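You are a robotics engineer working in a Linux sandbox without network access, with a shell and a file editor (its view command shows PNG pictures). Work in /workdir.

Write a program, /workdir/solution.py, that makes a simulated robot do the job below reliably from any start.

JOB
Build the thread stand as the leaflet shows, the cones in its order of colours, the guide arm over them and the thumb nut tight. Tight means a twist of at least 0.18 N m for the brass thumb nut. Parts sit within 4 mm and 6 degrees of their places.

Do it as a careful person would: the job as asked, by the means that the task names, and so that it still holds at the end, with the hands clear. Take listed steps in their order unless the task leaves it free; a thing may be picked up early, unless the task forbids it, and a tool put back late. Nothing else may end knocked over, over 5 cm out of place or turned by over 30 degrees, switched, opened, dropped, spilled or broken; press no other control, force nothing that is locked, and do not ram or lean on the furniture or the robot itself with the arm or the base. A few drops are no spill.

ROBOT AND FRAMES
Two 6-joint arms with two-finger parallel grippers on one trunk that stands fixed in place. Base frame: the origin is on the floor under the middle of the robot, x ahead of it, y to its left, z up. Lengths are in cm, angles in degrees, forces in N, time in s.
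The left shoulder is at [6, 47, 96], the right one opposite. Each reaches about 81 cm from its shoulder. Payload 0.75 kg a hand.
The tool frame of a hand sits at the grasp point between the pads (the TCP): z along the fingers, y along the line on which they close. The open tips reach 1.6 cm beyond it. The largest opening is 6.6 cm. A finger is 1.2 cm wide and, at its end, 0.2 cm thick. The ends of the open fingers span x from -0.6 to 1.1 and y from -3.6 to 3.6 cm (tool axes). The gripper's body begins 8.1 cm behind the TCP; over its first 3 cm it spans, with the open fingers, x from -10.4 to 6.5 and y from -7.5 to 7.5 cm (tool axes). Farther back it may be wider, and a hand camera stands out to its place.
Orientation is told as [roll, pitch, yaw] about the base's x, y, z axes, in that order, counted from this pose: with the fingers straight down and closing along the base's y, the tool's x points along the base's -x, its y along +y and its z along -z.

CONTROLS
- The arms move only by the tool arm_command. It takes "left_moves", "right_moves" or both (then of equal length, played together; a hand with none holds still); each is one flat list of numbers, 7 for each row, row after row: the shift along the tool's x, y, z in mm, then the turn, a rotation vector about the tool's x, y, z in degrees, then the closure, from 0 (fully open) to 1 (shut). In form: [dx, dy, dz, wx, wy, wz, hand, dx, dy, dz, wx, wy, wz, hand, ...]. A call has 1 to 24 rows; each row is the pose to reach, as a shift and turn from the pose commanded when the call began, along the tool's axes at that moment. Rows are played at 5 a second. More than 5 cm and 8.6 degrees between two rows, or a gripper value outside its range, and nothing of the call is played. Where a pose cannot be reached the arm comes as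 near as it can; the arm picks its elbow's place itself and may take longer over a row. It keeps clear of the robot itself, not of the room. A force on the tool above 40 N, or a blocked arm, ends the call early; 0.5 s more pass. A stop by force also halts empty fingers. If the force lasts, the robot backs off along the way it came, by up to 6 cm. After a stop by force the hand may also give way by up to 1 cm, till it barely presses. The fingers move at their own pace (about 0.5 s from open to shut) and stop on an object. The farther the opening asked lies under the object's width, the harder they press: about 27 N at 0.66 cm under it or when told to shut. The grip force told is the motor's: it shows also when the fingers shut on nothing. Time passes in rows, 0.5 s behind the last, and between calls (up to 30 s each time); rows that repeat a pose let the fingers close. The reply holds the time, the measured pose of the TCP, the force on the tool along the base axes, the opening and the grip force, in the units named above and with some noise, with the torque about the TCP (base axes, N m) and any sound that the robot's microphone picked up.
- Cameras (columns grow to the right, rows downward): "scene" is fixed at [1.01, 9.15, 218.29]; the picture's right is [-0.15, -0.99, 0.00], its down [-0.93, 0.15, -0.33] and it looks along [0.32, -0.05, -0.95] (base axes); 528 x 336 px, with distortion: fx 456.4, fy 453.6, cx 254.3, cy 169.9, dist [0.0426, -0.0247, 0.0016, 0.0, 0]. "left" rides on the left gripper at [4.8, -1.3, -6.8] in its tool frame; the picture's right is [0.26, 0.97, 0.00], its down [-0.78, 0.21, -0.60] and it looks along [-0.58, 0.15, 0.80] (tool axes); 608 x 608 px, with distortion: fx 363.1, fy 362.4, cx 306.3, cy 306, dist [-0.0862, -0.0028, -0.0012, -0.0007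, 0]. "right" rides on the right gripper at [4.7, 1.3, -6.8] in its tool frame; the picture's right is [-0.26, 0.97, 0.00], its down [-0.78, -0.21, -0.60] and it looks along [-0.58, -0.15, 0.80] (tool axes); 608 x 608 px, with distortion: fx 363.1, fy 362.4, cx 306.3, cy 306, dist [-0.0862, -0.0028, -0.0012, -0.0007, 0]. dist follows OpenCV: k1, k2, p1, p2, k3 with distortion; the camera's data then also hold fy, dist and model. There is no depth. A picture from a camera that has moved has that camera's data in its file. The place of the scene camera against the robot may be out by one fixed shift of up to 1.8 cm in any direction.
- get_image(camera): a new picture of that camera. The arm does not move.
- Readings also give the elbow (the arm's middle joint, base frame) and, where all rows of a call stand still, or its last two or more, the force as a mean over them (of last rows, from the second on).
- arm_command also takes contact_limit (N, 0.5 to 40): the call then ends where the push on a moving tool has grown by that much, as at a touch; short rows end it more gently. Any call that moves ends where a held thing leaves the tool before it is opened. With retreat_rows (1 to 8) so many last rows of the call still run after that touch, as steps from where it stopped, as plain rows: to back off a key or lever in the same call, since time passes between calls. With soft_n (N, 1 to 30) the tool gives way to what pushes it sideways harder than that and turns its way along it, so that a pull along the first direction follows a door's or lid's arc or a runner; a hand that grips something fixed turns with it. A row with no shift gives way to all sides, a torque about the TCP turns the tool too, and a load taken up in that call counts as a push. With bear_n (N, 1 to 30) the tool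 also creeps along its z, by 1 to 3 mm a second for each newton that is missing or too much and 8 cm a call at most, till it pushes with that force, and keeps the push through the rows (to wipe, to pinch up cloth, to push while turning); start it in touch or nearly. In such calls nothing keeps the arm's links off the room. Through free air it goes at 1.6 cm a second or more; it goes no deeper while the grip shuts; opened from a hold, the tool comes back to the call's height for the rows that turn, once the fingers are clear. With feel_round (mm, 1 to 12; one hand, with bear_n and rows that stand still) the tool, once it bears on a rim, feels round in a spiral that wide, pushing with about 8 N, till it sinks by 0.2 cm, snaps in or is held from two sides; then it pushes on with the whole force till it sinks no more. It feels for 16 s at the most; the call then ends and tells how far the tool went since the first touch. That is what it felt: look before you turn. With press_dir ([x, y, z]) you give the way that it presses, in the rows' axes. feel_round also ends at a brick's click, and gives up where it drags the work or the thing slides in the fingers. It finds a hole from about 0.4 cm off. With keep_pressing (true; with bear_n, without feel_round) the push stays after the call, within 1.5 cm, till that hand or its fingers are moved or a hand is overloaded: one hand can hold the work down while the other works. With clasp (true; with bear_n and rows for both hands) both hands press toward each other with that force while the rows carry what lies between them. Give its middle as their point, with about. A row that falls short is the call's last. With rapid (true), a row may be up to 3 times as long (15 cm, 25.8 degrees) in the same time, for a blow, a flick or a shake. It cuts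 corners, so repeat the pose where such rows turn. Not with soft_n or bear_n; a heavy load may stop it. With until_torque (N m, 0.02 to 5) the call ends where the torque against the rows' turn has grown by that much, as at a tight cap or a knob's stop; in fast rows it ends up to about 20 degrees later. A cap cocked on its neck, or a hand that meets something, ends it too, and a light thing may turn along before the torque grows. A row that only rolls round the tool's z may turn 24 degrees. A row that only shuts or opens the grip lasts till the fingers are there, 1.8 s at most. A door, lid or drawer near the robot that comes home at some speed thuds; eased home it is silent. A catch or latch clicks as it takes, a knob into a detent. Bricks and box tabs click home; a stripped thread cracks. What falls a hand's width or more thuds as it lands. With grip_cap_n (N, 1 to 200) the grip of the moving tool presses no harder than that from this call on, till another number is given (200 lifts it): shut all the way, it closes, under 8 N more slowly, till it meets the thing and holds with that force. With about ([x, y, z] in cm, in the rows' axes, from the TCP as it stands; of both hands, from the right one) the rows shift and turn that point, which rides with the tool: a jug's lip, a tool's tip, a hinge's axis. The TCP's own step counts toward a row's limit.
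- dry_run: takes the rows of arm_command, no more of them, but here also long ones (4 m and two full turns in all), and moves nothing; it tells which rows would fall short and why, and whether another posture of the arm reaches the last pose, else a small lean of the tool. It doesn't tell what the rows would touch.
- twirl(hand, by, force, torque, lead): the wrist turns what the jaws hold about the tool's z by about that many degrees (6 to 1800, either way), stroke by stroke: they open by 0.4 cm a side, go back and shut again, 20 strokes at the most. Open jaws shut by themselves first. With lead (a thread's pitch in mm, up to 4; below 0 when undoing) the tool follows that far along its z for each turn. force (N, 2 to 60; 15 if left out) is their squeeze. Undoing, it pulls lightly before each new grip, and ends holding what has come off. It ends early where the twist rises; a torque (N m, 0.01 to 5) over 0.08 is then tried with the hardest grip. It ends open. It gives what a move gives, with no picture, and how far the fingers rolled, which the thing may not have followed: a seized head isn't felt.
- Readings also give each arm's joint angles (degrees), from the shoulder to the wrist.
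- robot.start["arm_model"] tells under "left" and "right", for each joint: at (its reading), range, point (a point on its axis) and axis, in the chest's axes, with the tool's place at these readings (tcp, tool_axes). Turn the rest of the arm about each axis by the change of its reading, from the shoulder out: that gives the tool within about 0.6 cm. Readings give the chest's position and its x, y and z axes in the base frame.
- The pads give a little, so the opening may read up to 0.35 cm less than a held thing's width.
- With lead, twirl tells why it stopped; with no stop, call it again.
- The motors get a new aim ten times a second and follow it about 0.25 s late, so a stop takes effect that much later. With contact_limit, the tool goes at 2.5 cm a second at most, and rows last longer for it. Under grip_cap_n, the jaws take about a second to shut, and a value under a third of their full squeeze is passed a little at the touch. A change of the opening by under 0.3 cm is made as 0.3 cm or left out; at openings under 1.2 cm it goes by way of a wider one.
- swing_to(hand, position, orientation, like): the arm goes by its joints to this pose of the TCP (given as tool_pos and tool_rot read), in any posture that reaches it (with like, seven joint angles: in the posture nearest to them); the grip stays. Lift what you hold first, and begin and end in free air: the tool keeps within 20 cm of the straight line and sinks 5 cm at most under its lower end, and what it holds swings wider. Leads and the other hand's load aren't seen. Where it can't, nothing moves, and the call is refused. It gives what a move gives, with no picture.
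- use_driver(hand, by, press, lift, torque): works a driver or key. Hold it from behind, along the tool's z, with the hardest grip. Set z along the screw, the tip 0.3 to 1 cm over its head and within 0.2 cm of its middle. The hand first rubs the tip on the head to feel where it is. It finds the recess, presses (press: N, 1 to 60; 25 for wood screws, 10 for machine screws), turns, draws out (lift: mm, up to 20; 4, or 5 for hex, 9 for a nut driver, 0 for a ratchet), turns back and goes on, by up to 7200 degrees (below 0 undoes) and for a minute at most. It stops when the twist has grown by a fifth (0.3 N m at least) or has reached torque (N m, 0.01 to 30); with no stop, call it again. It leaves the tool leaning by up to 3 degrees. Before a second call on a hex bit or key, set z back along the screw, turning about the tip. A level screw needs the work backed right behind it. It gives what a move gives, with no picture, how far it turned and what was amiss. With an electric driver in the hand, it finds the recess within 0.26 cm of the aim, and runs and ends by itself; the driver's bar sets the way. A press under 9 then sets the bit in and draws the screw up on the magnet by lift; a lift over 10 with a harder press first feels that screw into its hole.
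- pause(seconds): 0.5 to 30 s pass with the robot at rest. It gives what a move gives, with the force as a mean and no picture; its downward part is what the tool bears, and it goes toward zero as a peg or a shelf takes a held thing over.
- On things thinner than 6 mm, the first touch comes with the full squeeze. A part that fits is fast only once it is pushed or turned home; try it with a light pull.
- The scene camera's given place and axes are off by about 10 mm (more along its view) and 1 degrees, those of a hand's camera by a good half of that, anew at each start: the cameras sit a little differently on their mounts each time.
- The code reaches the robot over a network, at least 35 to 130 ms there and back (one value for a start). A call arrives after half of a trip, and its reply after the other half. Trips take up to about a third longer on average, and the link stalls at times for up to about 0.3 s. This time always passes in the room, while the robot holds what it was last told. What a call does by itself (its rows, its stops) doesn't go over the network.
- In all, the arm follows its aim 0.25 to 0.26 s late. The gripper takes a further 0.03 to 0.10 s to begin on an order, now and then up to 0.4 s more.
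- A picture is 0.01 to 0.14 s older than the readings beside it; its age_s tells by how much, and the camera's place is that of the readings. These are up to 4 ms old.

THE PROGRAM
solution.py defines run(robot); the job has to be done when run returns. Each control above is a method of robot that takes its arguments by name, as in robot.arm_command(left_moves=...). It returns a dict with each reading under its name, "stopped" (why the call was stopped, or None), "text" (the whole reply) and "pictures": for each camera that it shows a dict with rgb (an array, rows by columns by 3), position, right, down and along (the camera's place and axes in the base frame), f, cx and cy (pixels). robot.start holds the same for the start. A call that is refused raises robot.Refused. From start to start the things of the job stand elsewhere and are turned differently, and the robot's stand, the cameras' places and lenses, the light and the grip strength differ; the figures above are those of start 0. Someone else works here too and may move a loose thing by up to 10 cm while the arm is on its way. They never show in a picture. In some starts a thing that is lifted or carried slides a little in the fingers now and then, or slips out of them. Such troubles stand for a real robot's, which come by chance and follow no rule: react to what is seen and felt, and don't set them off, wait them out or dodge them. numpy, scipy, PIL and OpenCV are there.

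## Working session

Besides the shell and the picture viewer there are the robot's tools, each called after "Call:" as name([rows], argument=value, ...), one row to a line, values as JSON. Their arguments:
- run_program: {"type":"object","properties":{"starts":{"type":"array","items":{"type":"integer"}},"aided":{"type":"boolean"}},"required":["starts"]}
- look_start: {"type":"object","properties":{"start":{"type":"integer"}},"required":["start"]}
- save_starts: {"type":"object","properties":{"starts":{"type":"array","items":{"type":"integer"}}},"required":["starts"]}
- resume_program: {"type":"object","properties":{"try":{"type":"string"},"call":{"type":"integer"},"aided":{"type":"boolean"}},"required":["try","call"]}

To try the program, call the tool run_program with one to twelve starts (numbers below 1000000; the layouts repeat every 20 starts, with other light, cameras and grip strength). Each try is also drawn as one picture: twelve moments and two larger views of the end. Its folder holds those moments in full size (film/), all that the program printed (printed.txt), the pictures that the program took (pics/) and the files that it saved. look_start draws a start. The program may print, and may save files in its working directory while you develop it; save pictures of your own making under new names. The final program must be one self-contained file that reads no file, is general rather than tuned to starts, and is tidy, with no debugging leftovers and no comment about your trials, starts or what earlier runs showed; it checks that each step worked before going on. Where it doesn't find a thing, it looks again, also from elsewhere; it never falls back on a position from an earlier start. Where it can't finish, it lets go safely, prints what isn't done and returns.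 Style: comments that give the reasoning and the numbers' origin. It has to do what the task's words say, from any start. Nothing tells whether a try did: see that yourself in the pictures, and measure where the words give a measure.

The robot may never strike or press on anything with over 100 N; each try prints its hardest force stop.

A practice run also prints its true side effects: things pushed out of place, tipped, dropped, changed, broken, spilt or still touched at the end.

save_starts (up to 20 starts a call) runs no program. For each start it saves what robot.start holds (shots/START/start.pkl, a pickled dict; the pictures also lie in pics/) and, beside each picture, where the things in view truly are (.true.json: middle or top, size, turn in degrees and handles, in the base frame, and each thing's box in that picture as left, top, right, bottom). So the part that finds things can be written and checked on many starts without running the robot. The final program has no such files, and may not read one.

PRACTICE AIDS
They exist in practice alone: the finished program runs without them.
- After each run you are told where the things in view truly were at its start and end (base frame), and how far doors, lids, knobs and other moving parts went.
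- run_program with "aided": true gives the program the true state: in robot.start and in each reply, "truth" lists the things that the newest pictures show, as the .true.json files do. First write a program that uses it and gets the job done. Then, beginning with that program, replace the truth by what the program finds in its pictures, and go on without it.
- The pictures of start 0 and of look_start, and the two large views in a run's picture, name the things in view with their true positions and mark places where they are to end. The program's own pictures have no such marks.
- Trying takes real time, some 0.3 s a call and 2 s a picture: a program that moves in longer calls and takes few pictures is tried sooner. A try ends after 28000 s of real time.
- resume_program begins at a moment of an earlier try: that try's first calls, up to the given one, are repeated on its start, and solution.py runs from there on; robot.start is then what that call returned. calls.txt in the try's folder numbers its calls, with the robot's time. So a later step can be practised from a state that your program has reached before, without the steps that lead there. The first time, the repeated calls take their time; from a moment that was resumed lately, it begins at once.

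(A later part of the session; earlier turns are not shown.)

View /workdir/v/a.png

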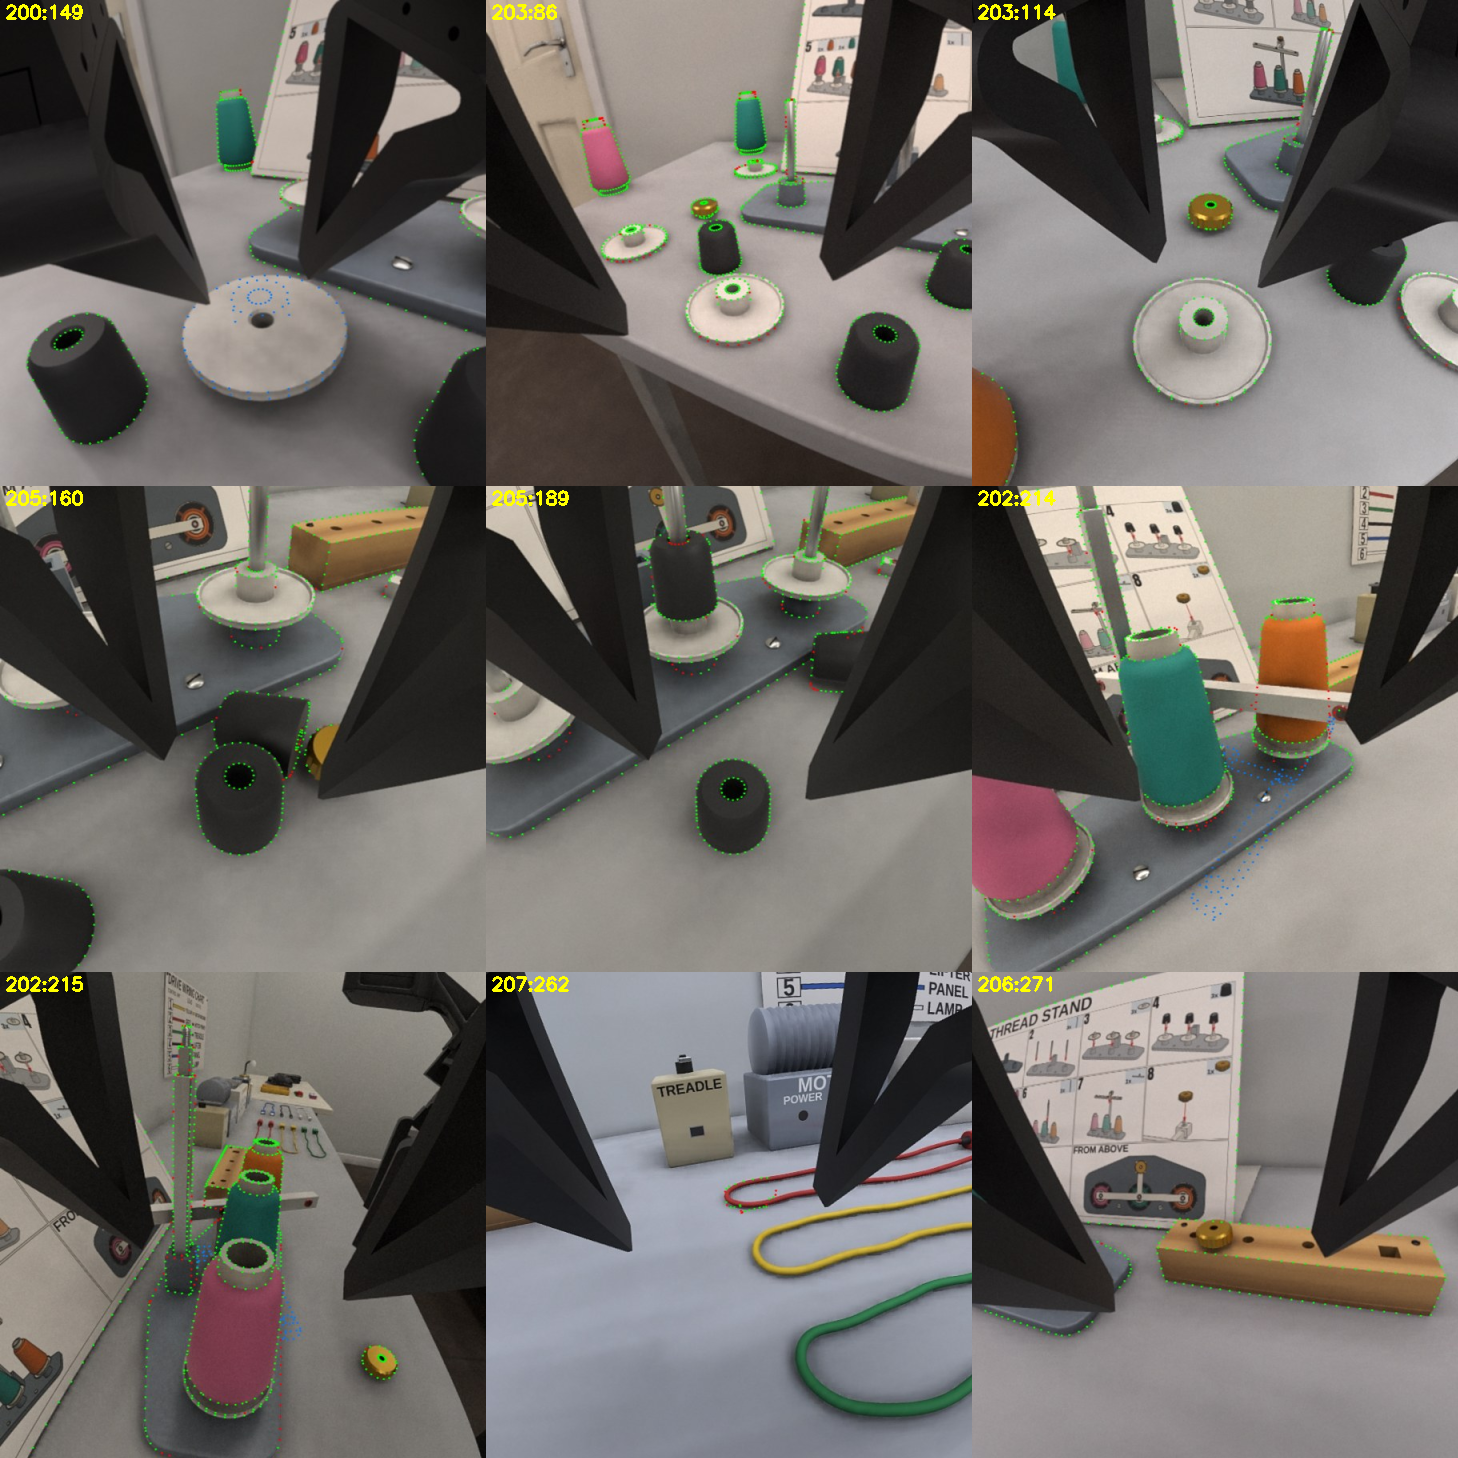

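```bash
cd /workdir; cat src/c_vision.py
```

```text
# ---------------------------------------------------------------------------------------------
# Pictures: colour classes, edges, and the fit of a shape to them
# ---------------------------------------------------------------------------------------------

def above(value, limit, softness):
    return np.clip(0.5 + (value - limit) / (2 * softness), 0, 1)


def pick(image, px):
    return cv2.remap(image, px.astype(np.float32), None, cv2.INTER_LINEAR, borderMode=cv2.BORDER_CONSTANT)


class View:
    """One picture, and the maps that are drawn from it."""
    # Brightness, and red-green and yellow-blue weighted up: shadows change the first, things all three.
    CHANNELS = np.array([[0.33, 0.34, 0.33], [0.7, -0.7, 0.0], [0.45, 0.45, -0.9]], np.float32)

    def __init__(self, picture):
        self.rgb, self.lens = np.asarray(picture["rgb"], np.float32), Lens(picture)
        self.size = np.array(self.rgb.shape[1::-1])
        self.colour = cv2.GaussianBlur(self.rgb @ self.CHANNELS.T, (0, 0), 0.7)
        self.grain = 0.74 * float(np.median(np.abs(self.colour[2:, :, 0] - self.colour[:-2, :, 0])))
        self.free = np.ones(self.rgb.shape[:2], np.float32)  # 0 where the fingers are
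        self.bench_colour, self.maps = np.full(3, 160, np.float32), {}

    def inside(self, px, border=4):
        return ((px > border) & (px < self.size - 1 - border)).all(-1)

    def balanced(self):
        """Log colour against the bench's grey, which takes out exposure and colour cast."""
        if "balanced" not in self.maps:
            self.maps["balanced"] = np.log((cv2.GaussianBlur(self.rgb, (0, 0), 1.0) + 6) / (self.bench_colour + 6))
        return self.maps["balanced"]

    def paint(self, name):
        """How surely each pixel is of a colour class; the limits lie halfway between bench and part."""
        if name not in self.maps:
            tone = self.balanced()
            light, chroma, blue = tone.max(2), tone.max(2) - tone.min(2), tone[..., 2] - tone[..., 0]
            self.maps[name] = {
                "black": lambda: above(-light, 0.65, 0.15) * above(-chroma, -0.4, 0.1),
                "white": lambda: above(light, 0.12, 0.06) * above(-chroma, -0.25, 0.08),
                "slate": lambda: above(blue, 0.11, 0.04) * above(-chroma, -0.55, 0.1) * above(light, -1.0, 0.15),
                "vivid": lambda: above(chroma, 0.42, 0.12) * above(light, -1.1, 0.15),
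            }[name]()
        return self.maps[name]

    def field(self, paint, level):
        """For the coarse search, at 1 / 2 ** level of the size: the colour class's slope (1 across a clean
        border) and the direction of edges as a doubled angle (of length 1 on a clean edge)."""
        if (paint, level) not in self.maps:
            def shrunk(image, scale):
                return cv2.resize(image, None, fx=1 / scale, fy=1 / scale, interpolation=cv2.INTER_AREA)

            def slopes(image):
                return cv2.Sobel(image, -1, 1, 0) / 8, cv2.Sobel(image, -1, 0, 1) / 8

            fine = 2 ** max(level - 1, 0)
            gx, gy = slopes(shrunk(self.colour, fine))
            xx, xy, yy = (gx * gx).sum(2), (gx * gy).sum(2), (gy * gy).sum(2)
            floor = 2 * self.grain / fine + 0.025 * shrunk(self.colour[..., 0], fine) + 0.5
            lines = shrunk(np.dstack([xx - yy, 2 * xy]) / (xx + yy + floor ** 2)[..., None], 2 ** level / fine)
            borders = np.dstack(slopes(shrunk(self.paint(paint), 2 ** level))) if paint else np.zeros_like(lines)
            # The ends of the rods, which have no colour class, are best seen in front of the fingers.
            free = cv2.erode(shrunk(self.free, 2 ** level), np.ones((3, 3)))[..., None] if paint else 1
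            self.maps[paint, level] = cv2.GaussianBlur(np.dstack([3.5 * borders, 1.3 * lines]) * free, (0, 0), 1.1)
        return self.maps[paint, level]

    def steps_across(self, px, normal, reach):
        """Sub-pixel offsets of the colour steps along each normal, and their strengths (0 to 1)."""
        line = px[:, None] + normal[:, None] * np.arange(-reach - 2, reach + 3)[None, :, None]
        along = np.c_[-normal[:, 1], normal[:, 0]][:, None]
        strips = [cv2.remap(self.colour, (line + along * u).astype(np.float32), None, cv2.INTER_LINEAR,
                            borderMode=cv2.BORDER_REPLICATE) for u in (-1.5, 0, 1.5)]
        mean = sum(strips) / 3
        slope = np.linalg.norm(mean[:, 2:] - mean[:, :-2], axis=2) / 2
        # A step counts for less if it is lost in the grain or crosses the predicted edge.
        crossing = np.linalg.norm(strips[2] - strips[0], axis=2)[:, 1:-1] / 3
        floor = 1.5 * self.grain + 0.012 * mean[:, 1:-1, 0] + 0.3
        strength = slope ** 2 / (slope ** 2 + (2 * crossing) ** 2 + (2 * floor) ** 2)
        left, mid, right = slope[:, :-2], slope[:, 1:-1], slope[:, 2:]
        peak = (mid > left) & (mid >= right)
        shift = np.where(peak, 0.5 * (left - right) / np.minimum(left - 2 * mid + right, -1e-6), 0)
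        # Of two steps close together the steeper one is more likely the thing's own edge.
        rank = np.sqrt(mid / (cv2.dilate(mid, np.ones((1, 9), np.uint8)) + 1e-6))
        return np.arange(-reach, reach + 1) + shift, np.where(peak, strength[:, 1:-1] * rank, 0)


def hidden_by(screens, eye, points):
    """Which points the screens, each (shape, pose, margin), hide from the eye."""
    hidden = np.zeros(len(points), bool)
    for shape, place, margin in screens if len(points) else ():
        back = inv(place)
        hidden |= shape.hides(apply(back, eye), apply(back, points), margin)
    return hidden


class Edges:
    """The edge samples of one placed shape that a camera can see."""

    def __init__(self, view, camera, shape, place, screens):
        self.view, self.camera = view, camera
        to_camera, eye = inv(camera) @ place, apply(inv(place), camera[:3, 3])
        index, outline = shape.showing(eye)
        mouths = shape.points + shape.sunk[:, None] * UP
        keep = ~shape.hides(eye, mouths[index], -0.03)
        index, outline = index[keep], outline[keep]
        local = apply(to_camera, shape.points[index])
        keep = (local[:, 2] > 1) & view.inside(view.lens.project(local))
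        keep[keep] = ~hidden_by(screens, camera[:3, 3], apply(place, mouths[index[keep]]))
        self.share = keep.sum() / max(len(keep), 1)
        self.index, outline = index[keep], outline[keep]
        self.points = shape.points[self.index]
        self.px = view.lens.project(local[keep])
        step = view.lens.project(apply(to_camera, self.points + shape.steps[self.index])) - self.px
        length = np.linalg.norm(step, axis=1) + 1e-9
        self.normal = np.c_[step[:, 1], -step[:, 0]] / length[:, None]
        self.weight = np.minimum(length / 8, 1.0)  # samples nearer than 8 pixels share their errors
        # Normals point outward: away from the face that is turned to the eye.
        left, right = shape.left[self.index], shape.right[self.index]
        rays = unit(eye - self.points + 1e-9)
        outward = left * np.abs((right * rays).sum(1))[:, None] + right * np.abs((left * rays).sum(1))[:, None]
        out = view.lens.project(apply(to_camera, self.points + 0.02 * unit(outward + 1e-9))) - self.px
        self.normal *= np.where((out * self.normal).sum(1) < 0, -1, 1)[:, None]
        # The rim is the part of the outline with no more of the shape itself behind it.
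        beyond = eye + 3 * (self.points + 0.12 * unit(outward + 1e-9) - eye)
        self.rim = outline & ~shape.hides(eye, beyond, 0.0)
        # Errors that samples share, however many there are: blur shifts or fattens the outline by some 0.4
        # pixels, the thing may be a little fatter than its model, and each 2.5 cm of edge has an error of its own.
        self.rough = shape.rough * view.lens.f[0] / local[keep, 2]
        sides = np.round(np.arctan2(*self.normal.T) / (math.pi / 2)) % 4
        patch = np.unique(np.floor(self.points / 2.5 + 0.3) @ [4, 400, 40000] + sides, return_inverse=True)[1]
        self.shared = np.c_[0.4 * self.normal, 0.4 * self.rim, 0.5 * self.rough * outline,
                            np.eye(patch.max(initial=-1) + 1)[patch] * np.hypot(0.25, self.rough)[:, None]]

    def motion(self, place):
        """Each sample's pixel, and how a twist of the shape moves it (samples x 2 x 6)."""
        world = apply(place, self.points)
        local = apply(inv(self.camera), world)
        px = self.view.lens.project(local)
        slope = np.stack([self.view.lens.project(local + 0.01 * axis) - px for axis in self.camera[:3, :3]], 2) / 0.01
        return px, np.concatenate([slope, np.cross((world - place[:3, 3])[:, None], slope)], 2)

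    def search(self, paint, place, root, rng):
        """The twist, within the doubt `root` @ normal noise, that lays the samples best on the picture.

        A swarm of guesses is scored on ever sharper maps; the best of each round breed the next."""
        chosen = rng.choice(len(self.px), min(len(self.px), 160), False, self.weight / self.weight.sum())
        px, slope = (a[chosen] for a in self.motion(place))
        slope = (slope @ root).reshape(-1, 6)
        stiffness = slope.T @ slope / len(px)  # squared pixels for each unit of doubt
        nx, ny = self.normal[chosen].T
        rim = self.rim[chosen]
        pattern = np.c_[-nx * rim, -ny * rim, nx * nx - ny * ny, 2 * nx * ny].astype(np.float32)
        top = int(np.clip(round(math.log2(math.sqrt(np.trace(stiffness)) / 4 + 1e-9)), 0, 3))
        swarm = 1.3 * rng.standard_normal((2500, 6))
        for level, width in [(top, 2.0)] + [(k, 1.2) for k in range(top, -1, -1)] + [(0, 0.6)]:
            spots = (px + (swarm @ slope.T).reshape(len(swarm), -1, 2) + 0.5) / 2 ** level - 0.5
            score = pick(self.view.field(paint, level), spots).reshape(len(swarm), -1) @ pattern.ravel() / len(px)
            best = swarm[np.argsort(0.008 * (swarm ** 2).sum(1) - score)[:30]]
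            step = np.linalg.cholesky(np.linalg.inv(4 * np.eye(6) + stiffness / (width * 2 ** level) ** 2))
            swarm = np.vstack([best, np.repeat(best, 30, 0) + rng.standard_normal((900, 6)) @ step.T])
        return root @ swarm[0]

    def match(self, place, steps, width):
        """Information and pull on the shape's twist from the colour steps within `width` pixels."""
        px, slope = self.motion(place)
        miss = steps[0] - ((px - self.px) * self.normal).sum(1)[:, None]
        share = steps[1] * np.exp(-0.5 * miss ** 2 / (width ** 2 + 0.5 * self.rough[:, None] ** 2))
        total = share.sum(1)
        self.support = total / (total + 0.25)
        rows = np.c_[(slope * self.normal[..., None]).sum(1), self.shared]
        weighted = rows.T * self.weight * self.support / max(0.8 * width, 1.0) ** 2
        H, pull = weighted @ rows, weighted @ ((share * miss).sum(1) / (total + 1e-9))
        gain = H[:6, 6:] @ np.linalg.inv(H[6:, 6:] + np.eye(len(H) - 6))
        return H[:6, :6] - gain @ H[6:, :6], pull[:6] - gain @ pull[6:]


class Fit:
    """Where a picture shows a shape that is expected at `place`, with the covariance `doubt`.

    From 0 to 1: `share` of its edges is in view, `support` of those lies on edges of the picture, and `contrast`
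    of its rim parts its colour class from another. `blur` is the doubt in pixels, and `surprise` how many
    standard deviations from the expected place the shape was found."""
    LEAST = 5  # independent samples, 40 pixels of edge; with fewer the shape counts as out of view

    def __init__(self, view, camera, shape, paint, place, doubt, screens, rng):
        self.in_view = False
        self.support = self.contrast = self.share = self.evidence = self.surprise = 0.0
        values, vectors = np.linalg.eigh(doubt)
        root = vectors * np.sqrt(np.maximum(values, 0))
        expected, edges = place, Edges(view, camera, shape, place, screens)
        if edges.weight.sum() < self.LEAST:
            return
        self.in_view, self.share = True, edges.share
        self.blur = math.sqrt(((edges.motion(place)[1] @ root) ** 2).sum() / len(edges.px))
        for scale in [1.0] * (self.blur > 2) + [5 / self.blur] * (self.blur > 15):
            place = nudged(place, edges.search(paint, place, root * scale, rng))
            edges = Edges(view, camera, shape, place, screens)
            if edges.weight.sum() < self.LEAST:
                return
        steps = view.steps_across(edges.px, edges.normal, 8)
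        for width in (2.5, 2.5, 1.8, 1.8, 1.2, 1.2, 1.2):
            H, pull = edges.match(place, steps, width)
            so_far = twist_between(expected, place)
            doubts = np.linalg.solve(np.eye(6) + root.T @ H @ root, root.T @ (pull + H @ so_far))
            place = nudged(expected, root @ doubts)
        self.information, self.pull = edges.match(place, steps, 1.2)
        self.place, self.edges, self.surprise, self.share = place, edges, np.linalg.norm(doubts), edges.share
        self.support = np.average(edges.support, weights=edges.weight)
        self.evidence = edges.weight @ (edges.support - 0.25)  # grain and clutter alone give a support of 0.25
        if paint and edges.rim.any():
            px, normal = edges.motion(place)[0][edges.rim], edges.normal[edges.rim]
            inner, outer = (pick(view.paint(paint), (px + s * normal)[None])[0] for s in (-3, 3))
            self.contrast = np.average(inner - outer, weights=edges.weight[edges.rim])
```

```bash
cd /workdir/runs; for d in 01[5-9]_* 02[0-9]_* 030_* 033_* 039_*; do [ -f $d/dbg.txt ] || continue; echo -n "${d/_start/:} L$(grep -c 'left the tool' $d/dbg.txt) J$(grep -c '^JUMP' $d/dbg.txt) T$(grep -c '^TAKE' $d/dbg.txt) | "; done; echo; grep -h "^JUMP" 02[6-9]_*/dbg.txt 030_*/dbg.txt 033_*/dbg.txt 039_*/dbg.txt | awk '{print substr($3,1,4)}' | sort | uniq -c; for s in 201 202 203 207; do echo == $s; cat 032_start$s/printed.txt | head -5; done; head -3 032_start202/calls.txt
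```

```text
017:41 L3 J2 T15 | 017:42 L0 J5 T17 | 017:44 L0 J0 T0 | 017:47 L0 J1 T16 | 017:48 L0 J4 T15 | 017:50 L0 J0 T15 | 017:51 L1 J0 T3 | 017:53 L0 J7 T17 | 018:41 L0 J0 T0 | 019:41 L0 J0 T0 | 019:42 L0 J0 T0 | 020:41 L0 J0 T3 | 020:42 L4 J0 T3 | 021:41 L3 J0 T0 | 022:41 L1 J0 T0 | 023:41 L3 J0 T3 | 023:9 L0 J0 T3 | 024:53 L0 J0 T0 | 025:53 L0 J0 T0 | 026:53 L0 J5 T2 | 026:60 L0 J11 T6 | 027:44 L0 J0 T15 | 027:53 L0 J6 T17 | 028:100 L0 J2 T17 | 028:103 L0 J1 T17 | 028:105 L0 J4 T17 | 028:106 L0 J3 T16 | 028:112 L0 J8 T17 | 028:114 L0 J3 T15 | 028:115 L0 J3 T15 | 028:116 L0 J0 T15 | 028:118 L0 J0 T15 | 028:119 L0 J1 T15 | 029:103 L6 J1 T3 | 029:105 L0 J0 T3 | 029:106 L0 J1 T4 | 029:116 L0 J1 T3 | 030:109 L0 J3 T15 | 030:117 L0 J5 T15 | 030:121 L0 J2 T16 | 030:122 L0 J5 T15 | 030:124 L0 J0 T15 | 030:127 L0 J1 T5 | 030:128 L0 J2 T15 | 030:130 L0 J1 T15 | 030:133 L0 J2 T15 | 030:51 L0 J1 T15 | 033:201 L0 J3 T16 | 033:202 L0 J2 T15 | 033:203 L0 J0 T15 | 033:207 L0 J2 T16 | 039:200 L0 J0 T36 | 039:201 L0 J0 T10 | 039:202 L0 J1 T14 | 039:203 L0 J0 T7 | 039:204 L1 J2 T14 | 039:205 L0 J0 T12 | 039:206 L1 J0 T20 | 039:207 L0 J2 T19 | 
      2 cone
     39 dish
     15 guid
     19 mast
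      3 slee
      3 spin
      3 thum
== 201
the thumb nut slipped out of the right hand
the thumb nut slipped out of the right hand
the thumb nut slipped out of the right hand
the thumb nut isn't where it was
the thumb nut doesn't sit right
== 202
the thumb nut slipped out of the right hand
the thumb nut isn't where it was
the thumb nut isn't where it was
the thumb nut isn't where it was
the thumb nut isn't where it was
== 203
the guide arm slipped out of the right hand
the thumb nut holds a twist of 0.33 N m
the thread stand is built
== 207
the thumb nut slipped out of the right hand
no thumb nut is to be found for the open seats
no thumb nut is to be found for the open seats
no thumb nut is to be found for the open seats
no thumb nut is to be found for the open seats
1 1.4 s arm_command
2 3.0 s arm_command
3 4.8 s swing_to
```

```bash
cd /workdir; cat dev/pl.py; cat dev/rerun.py; ls runs/032_start202 | head; ls runs/032_start202/pics | sed -n '1,6p;500,504p'; cat src/d_belief.py | sed -n 60,196p
```

```text
"""list pictures of a clean run: pl.py RUN first last"""
import sys,glob,json,os
run=sys.argv[1]; a,b=int(sys.argv[2]),int(sys.argv[3])
fs=sorted(glob.glob(f'/workdir/runs/{run}/pics/*.png'),key=lambda f:int(os.path.basename(f).split('_')[0]))
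calls=[l.split() for l in open(f'/workdir/runs/{run}/calls.txt')]
imgs=[c for c in calls if c[-1]=='get_image']
fs=[f for f in fs if int(os.path.basename(f).split('_')[0])>0]
print(len(fs),len(imgs))
for f,c in zip(fs,imgs):
    n=int(os.path.basename(f).split('_')[0])
    if a<=n<=b:
        j=json.load(open(f[:-3]+'json')); print(os.path.basename(f),c[0],c[1],j['position'],j['along'])
"""Run a solution offline against the logged replies of a try (in a scratch folder)."""
import sys,os,types,pickle,glob,numpy as np
from PIL import Image
run=glob.glob('/workdir/runs/'+sys.argv[1]+'*')[0]; sol=sys.argv[2]
log=pickle.load(open(run+'/log.pkl','rb'))
files=sorted([f for f in glob.glob(run+'/pics/*.png') if not os.path.basename(f).startswith('000')],key=lambda f:int(os.path.basename(f).split('_')[0]))
class Refused(Exception): pass
class Mock:
    Refused=Refused
    def __init__(s): s.start=log[0][2]; s.k=0; s.p=0
    def __getattr__(s,name):
        def call(**kw):
            s.k+=1; n,k,r=log[s.k]
            assert n==name,(s.k,n,name)
            if 'refused' in r: raise Refused(r['refused'])
            r=dict(r)
            if r.get('pictures'):
                r['pictures']={c:dict(p) for c,p in r['pictures'].items()}
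                for p in r['pictures'].values(): p['rgb']=np.array(Image.open(files[s.p]).convert('RGB')); s.p+=1
            return r
        return call
d='/tmp/re_'+os.path.basename(run); os.makedirs(d,exist_ok=True); os.chdir(d)
m=types.ModuleType('solution'); sys.modules['solution']=m; exec(compile(open(sol).read(),sol,'exec'),m.__dict__); m.run(Mock())
calls.txt
film
film.png
pics
printed.txt
solution.py
000_left.json
000_left.png
000_right.json
000_right.png
000_scene.json
000_scene.png
657_right.png
660_left.json
660_left.png
668_right.json
668_right.png

    def __init__(self, belief, kind, place, doubt, link=None):
        self.belief, self.kind, self.place = belief, kind, place
        self.holder, self.seat, self.hue = None, None, np.zeros(3)
        self.sightings, self.misses = 0, 0
        self.unsure = 0  # after a fall: how many close views have yet to agree on the way it lies
        belief.enrol(self, 6)
        belief.renew(self.slot, doubt, None if link is None else np.pad(link, ((0, 0), (0, 6))))

    def nudge(self, twist):
        self.place = nudged(self.place, twist)

    @property
    def world(self):
        return self.holder.tool @ self.place if self.holder else self.place

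    @property
    def middle(self):
        return apply(self.world, self.kind.shape.centre)

    @property
    def lean(self):
        return angle(self.world[:3, 2], UP)

    def frame(self, offset=np.eye(4)):
        """The pose of a frame fixed to the thing, and how the filter's state moves it."""
        if self.holder:
            tool, slope = self.holder.frame()
            slope = carried(slope, tool[:3, :3] @ self.place[:3, 3])
        else:
            tool, slope = np.eye(4), self.belief.blank()
        slope[:, self.slot] = both_ways(tool[:3, :3])
        world = tool @ self.place
        return world @ offset, carried(slope, world[:3, :3] @ offset[:3, 3])

    def loosen(self, doubt):
        self.belief.cov[self.slot, self.slot] += doubt

    def move_to(self, place, link, doubt):
        """Give the thing a new place, which shares the errors that `link` tells of."""
        self.place, self.holder, self.misses = place, None, 0
        self.belief.renew(self.slot, doubt, link)


class ArmModel:
    """Where a hand and its camera truly are, given what the motors read.

    The errors are joint zeros (degrees), the shift and lean of the arm's mount, a remainder that changes
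    as the arm moves on, and the camera's seat. Their sizes follow the robot's data sheet."""
    ZEROS, MOUNT, REST, SEAT = slice(0, 6), slice(6, 12), slice(12, 18), slice(18, 24)
    REMAINDER = spread(0.05, 0.1)

    def __init__(self, belief, start, side):
        self.belief, self.side, self.kin = belief, side, Kinematics(start, side)
        self.errors, self.seatings = np.zeros(24), 0
        self.errors[8] = -BENCH_HEIGHT
        belief.enrol(self, 24)
        cov = np.zeros((24, 24))
        cov[self.ZEROS, self.ZEROS] = np.diag(np.array([0.9, 0.9, 0.9, 2.7, 2.7, 2.7]) ** 2)
        cov[self.MOUNT, self.MOUNT] = spread(0.4, [0.35, 0.35, 0])
        cov[self.REST, self.REST] = self.REMAINDER
        cov[self.SEAT, self.SEAT] = spread([0.35, 0.35, 0.85], 0.35)
        belief.renew(self.slot, cov)
        self.q = np.array(start[side + "_joint angles"])[Kinematics.JOINTS]
        self.take_readings(start)
        self.pairs = [(self.reading, camera_pose(start["pictures"][side]))]  # a reading and its picture's place
        self.seat = inv(self.reading) @ self.pairs[0][1]

    def nudge(self, step):
        self.errors += step

    def take_readings(self, reply):
        self.width = reply[self.side + "_width"]
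        self.reading = pose(from_rpy(reply[self.side + "_tool_rot"]), reply[self.side + "_tool_pos"])
        self.read_at(self.reading, np.array(reply[self.side + "_joint angles"])[Kinematics.JOINTS])

    def read_picture(self, picture):
        """The joints creep after a move, so the reading is renewed from the camera's place in a picture. That place
        is the tool's reading moved by one offset in the tool's frame and a small one in the base frame."""
        self.pairs.append((self.reading, camera_pose(picture)))
        slopes = np.vstack([np.c_[tool[:3, :3], np.eye(3)] for tool, _ in self.pairs] + [0.1 * np.eye(6)[3:]])
        gaps = np.concatenate([(camera - tool)[:3, 3] for tool, camera in self.pairs] + [np.zeros(3)])
        on_tool, on_base = np.split(np.linalg.lstsq(slopes, gaps, rcond=None)[0], 2)
        self.read_at(pose(None, -on_base) @ camera_pose(picture) @ inv(pose(self.seat[:3, :3], on_tool)), self.q)

    def read_at(self, reading, q):
        q = self.kin.refined(q, reading)
        # What the model leaves unexplained stays much the same nearby, and is new some 25 degrees on.
        kept = math.exp(-np.linalg.norm(q - self.q) / 25)
        rest = np.arange(self.slot.start, self.slot.stop)[self.REST]
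        link = self.belief.blank()
        link[:, rest] = kept * np.eye(6)
        self.belief.renew(slice(rest[0], rest[-1] + 1), (1 - kept ** 2) * self.REMAINDER, link)
        self.errors[self.REST] *= kept
        zeros = np.arange(self.slot.start, self.slot.stop)[self.ZEROS]
        self.belief.cov[zeros, zeros] += (1 - kept) * 0.03 ** 2
        self.q = q

    def mount(self):
        about = pose(None, self.kin.shoulder)
        return nudged(about, self.errors[self.MOUNT]) @ inv(about)

    def true_pose(self, q):
        return nudged(self.mount() @ self.kin.forward(q + self.errors[self.ZEROS]), self.errors[self.REST])

    def joints_for(self, T, like=None):
        """The readings at which the tool is truly at T, or None if that is out of reach."""
        q = self.kin.inverse(inv(self.mount()) @ nudged(T, -self.errors[self.REST]))
        if q is None:
            return None
        return (q if like is None else self.kin.nearest(q, like)) - self.errors[self.ZEROS]

    @property
    def tool(self):
        return self.true_pose(self.q)

    def frame(self):
        tool, slope = self.tool, self.belief.blank()
        slope[:, self.slot][:, self.ZEROS] = self.kin.jacobian(self.q + self.errors[self.ZEROS])
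        slope[:, self.slot][:, self.MOUNT] = carried(np.eye(6), tool[:3, 3] - apply(self.mount(), self.kin.shoulder))
        slope[:, self.slot][:, self.REST] = np.eye(6)
        return tool, slope

    def camera_seat(self):
        return self.seat @ nudged(np.eye(4), self.errors[self.SEAT])

    def camera_frame(self):
        tool, slope = self.frame()
        camera = tool @ self.camera_seat()
        slope = carried(slope, camera[:3, 3] - tool[:3, 3])
        slope[:, self.slot][:, self.SEAT] = both_ways(camera[:3, :3])
        return camera, slope

    def fingers(self, tool):
        return [(shape, tool @ pose(None, [0, side * self.width / 2, 0])) for shape, side in zip(FINGERS, (1, -1))]
```

```bash
cd /workdir; cat src/b_shapes.py | sed -n 95,224p; ls runs/039_start205/snap | sort -n | tr '\n' ' ' | cut -c1-400; cat dev/sim2.py
```

```text
            hidden[near] |= np.where(rate < 0, t, 0).max(1) < np.where(rate >= 0, t, 1).min(1)
        return hidden


def cylinder(radius, z0, z1, x=0.0, y=0.0):
    """A solid is the pose of its middle and its half sizes: x, y and z, and a radius that rounds it off."""
    return pose(None, [x, y, (z0 + z1) / 2]), [0, 0, (z1 - z0) / 2, radius]


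def cuboid(x0, x1, y0, y1, z0, z1, frame=np.eye(4)):
    middle = [(x0 + x1) / 2, (y0 + y1) / 2, (z0 + z1) / 2]
    return frame @ pose(None, middle), [(x1 - x0) / 2, (y1 - y0) / 2, (z1 - z0) / 2, 0]


class Kind:
    """A sort of thing: its edges, its colour class, and the solids that the hands keep clear of.

    `symmetry` is the turn about its upright axis after which it looks the same (0: any turn)."""

    def __init__(self, name, paint, symmetry, shape, solids):
        self.name, self.paint, self.symmetry, self.shape, self.solids = name, paint, symmetry, shape, solids
        self.height = shape.points[:, 2].max()

    def heights(self, place):
        return apply(place, self.shape.points)[:, 2]

    def attitude(self, place):
        """The heading and the lean of a thing, as `tipped` takes them. The guide arm tips about its bar only."""
        heading = bearing(np.cross(place[:3, 1], UP) if self.symmetry else place[:3, 2])
        return heading, math.degrees(math.atan2(place[:3, 2] @ rz(heading)[:, 0], place[2, 2]))


# The kit's sizes, measured by fitting these outlines to close pictures of the parts. Each origin is in
# the middle of the underside, except where told.
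PITCH, SOCKET_X, PLATE_TOP, BOSS_TOP, SOCKET_TOP = 9.5, 6.0, 1.0, 3.2, 5.2  # the base's holes end on its plate
RACK_FLOOR, RACK_TOP, RACK_SPINDLES, RACK_MAST = 0.6, 3.6, (7.5, 3.0, -1.5), -7.0
SPINDLE_TOP, MAST_SHOULDER, TENON_TOP, STUD_TOP, HUB_TOP = 9.5, 19.0, 20.75, 21.95, 1.8
DISH_FLOOR, DISH_TOP = 0.25, 1.6
NUT_COLLAR, THREAD = 0.5, 0.1  # the collar slips over the stud before the thread (M6) takes hold
LEAFLET_FACE = pose(rot([0, 30.2 * DEG, 0]), [0, 0, 0.5])  # x into the sheet, z up along it
LEAFLET_WIDTH, LEAFLET_LENGTH = 42.0, 30.0


def base_kind():
    """Origin under the middle boss, x toward the socket."""
    corners = [(-3.88, 13.92), (-3.88, -13.92), (4.47, -13.92), (8.27, -2.86), (8.27, 2.86), (4.47, 13.92)]
    plate = [ring(rounded(corners, 1.9, inset), z) for inset, z in ((0, 0), (0, 0.8), (0.06, 0.94), (0.2, 1))]
    shape = Shape(0.4).loft(plate)
    solids = [cuboid(-3.9, 5.5, -13.9, 13.9, 0, 1), cuboid(5.5, 8.3, -9, 9, 0, 1),
              cuboid(4.8, 7.2, -1.2, 1.2, 1, SOCKET_TOP)]
    for y in (-PITCH, 0, PITCH):
        shape.lathe([(1.4, 1), (1.2, BOSS_TOP), (0.54, BOSS_TOP), (0.43, 3.1), (0.43, 2.2)], (0, y),
                    creases=(0, 1, 3), skip=(4,))
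        solids.append(cylinder(1.35, 1, BOSS_TOP, 0, y))
    shape.lathe([(1.2, 1), (1.2, SOCKET_TOP), (0.7, SOCKET_TOP), (0.63, 5.1), (0.63, 4.2)], (SOCKET_X, 0), SQUARE,
                creases=(0, 1, 3), upright_creases=True, skip=(4,))
    return Kind("base", "slate", 360, shape, solids)


def guide_kind():
    """Origin under the hub's hole, x pointing away from the cross bar."""
    stem, bar = (-5.3, -1.2, -0.6, 0.6, 0, 1.2), (-6.7, -5.3, -10.7, 10.7, 0, 1.2)
    shape = Shape().lathe([(0.48, 0), (1.2, 0), (1.2, HUB_TOP), (0.48, HUB_TOP), (0.43, 1.7), (0.43, 0.8)],
                          outline=SQUARE, creases=(0, 1, 2, 4), upright_creases=True, skip=(5,))
    shape.block(*stem, creases=(0, 1)).block(*bar, creases=(0, 1), upright_creases=True)
    for y in (-PITCH, 0, PITCH):
        shape.lathe([(0.49, 1.2), (0.49, 1.25)], (-SOCKET_X, y), CIRCLE[::2], creases=(1,), skip=(0,))
    solids = [cuboid(-1.2, 1.2, -1.2, 1.2, 0, HUB_TOP), cuboid(*stem), cuboid(*bar)]
    return Kind("guide arm", "white", 360, shape, solids)


def leaflet_kind():
    """Origin at the middle of the lower edge; the sheet leans back along x."""
    edge = oblong(-0.03, 0.03, -LEAFLET_WIDTH / 2, LEAFLET_WIDTH / 2)
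    shape = Shape(0.8).loft([ring(edge, 0.5), ring(edge, 0.5) + LEAFLET_FACE[:3, 2] * LEAFLET_LENGTH])
    return Kind("leaflet", "white", 360, shape, [cuboid(-0.2, 0.6, -21.2, 21.2, 0, LEAFLET_LENGTH, LEAFLET_FACE),
                                                 cuboid(0, 19.3, -21, 21, 0, 0.5)])


BASE, GUIDE, LEAFLET = base_kind(), guide_kind(), leaflet_kind()
CROSS_BAR = Kind("cross bar", GUIDE.paint, 360, GUIDE.shape, GUIDE.solids[2:])
RACK = Kind("rack", "vivid", 180,
            Shape(0.4).block(-2.2, 2.2, -10, 10, 0, RACK_TOP, creases=(0, 1), upright_creases=True),
            [cuboid(-2.2, 2.2, -10, 10, 0, RACK_TOP)])
# The rods' feet are left out: polished steel mirrors what it is near, and a hole's rim is easily taken for them.
SPINDLE = Kind("spindle", None, 0,
               Shape(0.2, 0.03).lathe([(0.4, 0), (0.4, 9.4), (0.3, SPINDLE_TOP)], creases=(2,), skip=(0,)),
               [cylinder(0.4, 0, SPINDLE_TOP)])
MAST = Kind("mast", None, 90,
            Shape(0.25, 0.04).lathe([(0.6, 0), (0.6, MAST_SHOULDER), (0.39, MAST_SHOULDER), (0.39, TENON_TOP)],
                                    outline=SQUARE, creases=(1, 3), upright_creases=True, skip=(0,))
                             .lathe([(0.29, TENON_TOP), (0.29, STUD_TOP)], skip=(0,)),
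            [cuboid(-0.6, 0.6, -0.6, 0.6, 0, MAST_SHOULDER), cylinder(0.45, MAST_SHOULDER, STUD_TOP)])
DISH = Kind("dish", "white", 0,
            Shape().lathe([(0.42, 0.14), (3, 0.14), (3, 0.45), (2.85, 0.45), (2.85, 0.25), (1, 0.25), (1, 1.6),
                           (0.42, 1.6), (0.42, 0.6)], creases=(0, 2, 6, 7), skip=(3, 4, 5, 8)),
            [cylinder(3, 0, 0.35), cylinder(1, 0, 1.6)])
SLEEVE = Kind("sleeve", "black", 0,
              Shape(0.25).lathe([(0.44, 0), (1.54, 0), (1.64, 0.15), (1.37, 2.96), (1.22, 3.18), (0.44, 3.18),
                                 (0.44, 2.2)], creases=(0, 5), skip=(6,)),
              [cylinder(1.6, 0, 3.2)])
CONE = Kind("cone", "vivid", 0,
            Shape(rough=0.04).lathe([(2.05, 0), (2.05, 0.67), (2.58, 0.91), (2.8, 1.46), (2.04, 8.45), (1.75, 8.97),
                                     (1.34, 9.07), (1.29, 10), (0.99, 10), (0.99, 9)], creases=(1, 6, 7, 8), skip=(9,)),
            [cylinder(2.8, 0, 4), cylinder(2.5, 4, 6.5), cylinder(2.25, 6.5, 9), cylinder(1.3, 9, 10)])
NUT = Kind("thumb nut", "vivid", 0,
           Shape().lathe([(0.4, 0), (0.7, 0), (0.7, 0.45), (1.22, 0.45), (1.37, 0.58), (1.37, 1.18), (1.22, 1.42),
                          (0.31, 1.42), (0.31, 0.4)], creases=(0, 1, 7), skip=(8,)),
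           [cylinder(1.4, 0, 1.42)])


def finger_shape(side):
    """A finger in the tool's frame, y counted from its pad: a wedge that bulges behind its middle."""
    rings = [[(1.9, 0.6, -8.1), (1.9, 2.8, -8.1), (-1.9, 2.8, -8.1), (-1.9, 0.3, -8.1)],
             [(2.7, 0.65, -5.5), (2.5, 2.9, -5.5), (-2.7, 2.9, -5.5), (-2.7, 0.6, -5.5)],
             [(2.1, 0.6, -4), (1.97, 2.61, -4), (-2.17, 2.61, -4), (-2.17, 0.55, -4)],
             [(0.83, 0, 1.66), (0.83, 0.17, 1.66), (-0.16, 0.17, 1.63), (-0.16, 0, 1.63)]]
    rings = (np.array(rings) * [1, side, 1])[:, ::side]
    return Shape().loft(rings[2:], skip=(0,)), Shape().loft(rings)


FINGER_TIPS, FINGERS = zip(finger_shape(1), finger_shape(-1))
# The rest of the hand as blocks in the tool's frame: rail, hand camera, the block opposite it, and wrist.
HAND_BLOCKS = [(-2.8, 2.8, -7.5, 7.5, -11, -8.1), (4, 6.6, -2.9, 2.9, -9.2, -6.4), (-10.5, -3, -2.7, 2.7, -14.6, -9.4),
               (-3.2, 3.2, -3.2, 3.2, -23, -11)]
HAND = Shape(2.0)
for hand_block in HAND_BLOCKS:
    HAND.block(*hand_block)


44.pkl 48.pkl 50.pkl 65.pkl 72.pkl 75.pkl 78.pkl 81.pkl 97.pkl 100.pkl 105.pkl 110.pkl 115.pkl 118.pkl 121.pkl 136.pkl 139.pkl 144.pkl 147.pkl 150.pkl 154.pkl 172.pkl 176.pkl 181.pkl 186.pkl 191.pkl 194.pkl 197.pkl 213.pkl 218.pkl 221.pkl 224.pkl 227.pkl 244.pkl 248.pkl 251.pkl 254.pkl 257.pkl 275.pkl 298.pkl 389.pkl 393.pkl 398.pkl 401.pkl 404.pkl 456.pkl 460.pkl 465.pkl 468.pkl 471.pkl 
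"""Planner-only: a part lies anywhere in some attitude. usage: sim2.py KIND n [layouts]"""
from sim import *
from lib import dumps, loads
import sim as S, copy
Thing.unsure=0
def _look2(job,*arms):
    for t in job.scene.things:
        if t.unsure:
            t.unsure=0
            if t.lean<(60 if t.kind is DISH else 12): t.place=pose(rz(bearing(t.place[:3,0])),[*t.place[:2,3],0 if t.place[2,3]<.6 or t.kind is DISH else t.place[2,3]])
    return S._look(job,*arms)
Hands.look=_look2
_lower=Hands.lower
def lower(job,arm,tool):
    t=arm.load; _lower(job,arm,tool); print('->%.0f@%s%s'%(t.lean,t.place[:2,3].round(),arm.side[0]))
Hands.lower=lower
kind=globals()[sys.argv[1]]; N=int(sys.argv[2]); lib.SPARE_TRIES=5; res=[]
ATT={NUT:(90,180,180,41),GUIDE:(-174,),SLEEVE:(95.5,180),CONE:(96,),DISH:(150,180)}[kind]
for layout in list(map(int,sys.argv[3:])) or range(20):
    job0,=unpickle(CK[layout]); G.update(rng=np.random.default_rng(layout),takes=0,worst=0,moved={},n=-1)
    for k in STEPS:
        if k is kind: break
        job0.install(k)
    blob=dumps((job0,))
    for i in range(N):
        job,=loads(blob); rng=np.random.default_rng(1000*layout+i); t=job.scene.all(kind)[rng.integers(len(job.scene.all(kind)))]; base=job.scene.one(BASE).place
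        while True:
            s=rng.uniform(); xy=(s*t.place+(1-s)*base)[:2,3]+rng.normal(0,7,2); lean=rng.choice(ATT)
            p=pose(tipped(rng.uniform(0,360),lean),[*xy,0]); p=raised(p,-kind.heights(p).min()); room=Room(job.scene,[t])
            if apply(p,kind.shape.points)[:,0].min()<24.5: continue
            if room.distances(outline_balls(kind,p)).min()>-.15: break
            p=raised(p,1.05)
            if kind in(NUT,SLEEVE) and -3<apply(inv(base),t.middle*0+p[:3,3])[0]<5 and abs(apply(inv(base),p[:3,3])[1])<13 and room.distances(outline_balls(kind,p)).min()>-.2: break
        t.place=p; OUT.clear(); t0=time.process_time(); G.update(takes=0,worst=0); ok='ok  '
        try: job.install(kind)
        except Trouble as e: ok='FAIL'
        msgs=[m for i,m in enumerate(OUT) if m not in OUT[:i]]; res.append(ok)
        sys.stdout.write('%s L%d.%d lean %.0f at %s rel %s aim %.0f spare %.1f takes %d worst %.1f cpu %.0f | %s\n'%(ok,layout,i,lean,p[:3,3].round(),apply(inv(base),p[:3,3])[:2].round(),kind.attitude(p)[0],room.distances(outline_balls(kind,p)).min(),G['takes'],G['worst'],time.process_time()-t0,'; '.join(msgs)[:200])); sys.stdout.flush()
sys.stdout.write('%d of %d\n'%(res.count('ok  '),len(res)))
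```

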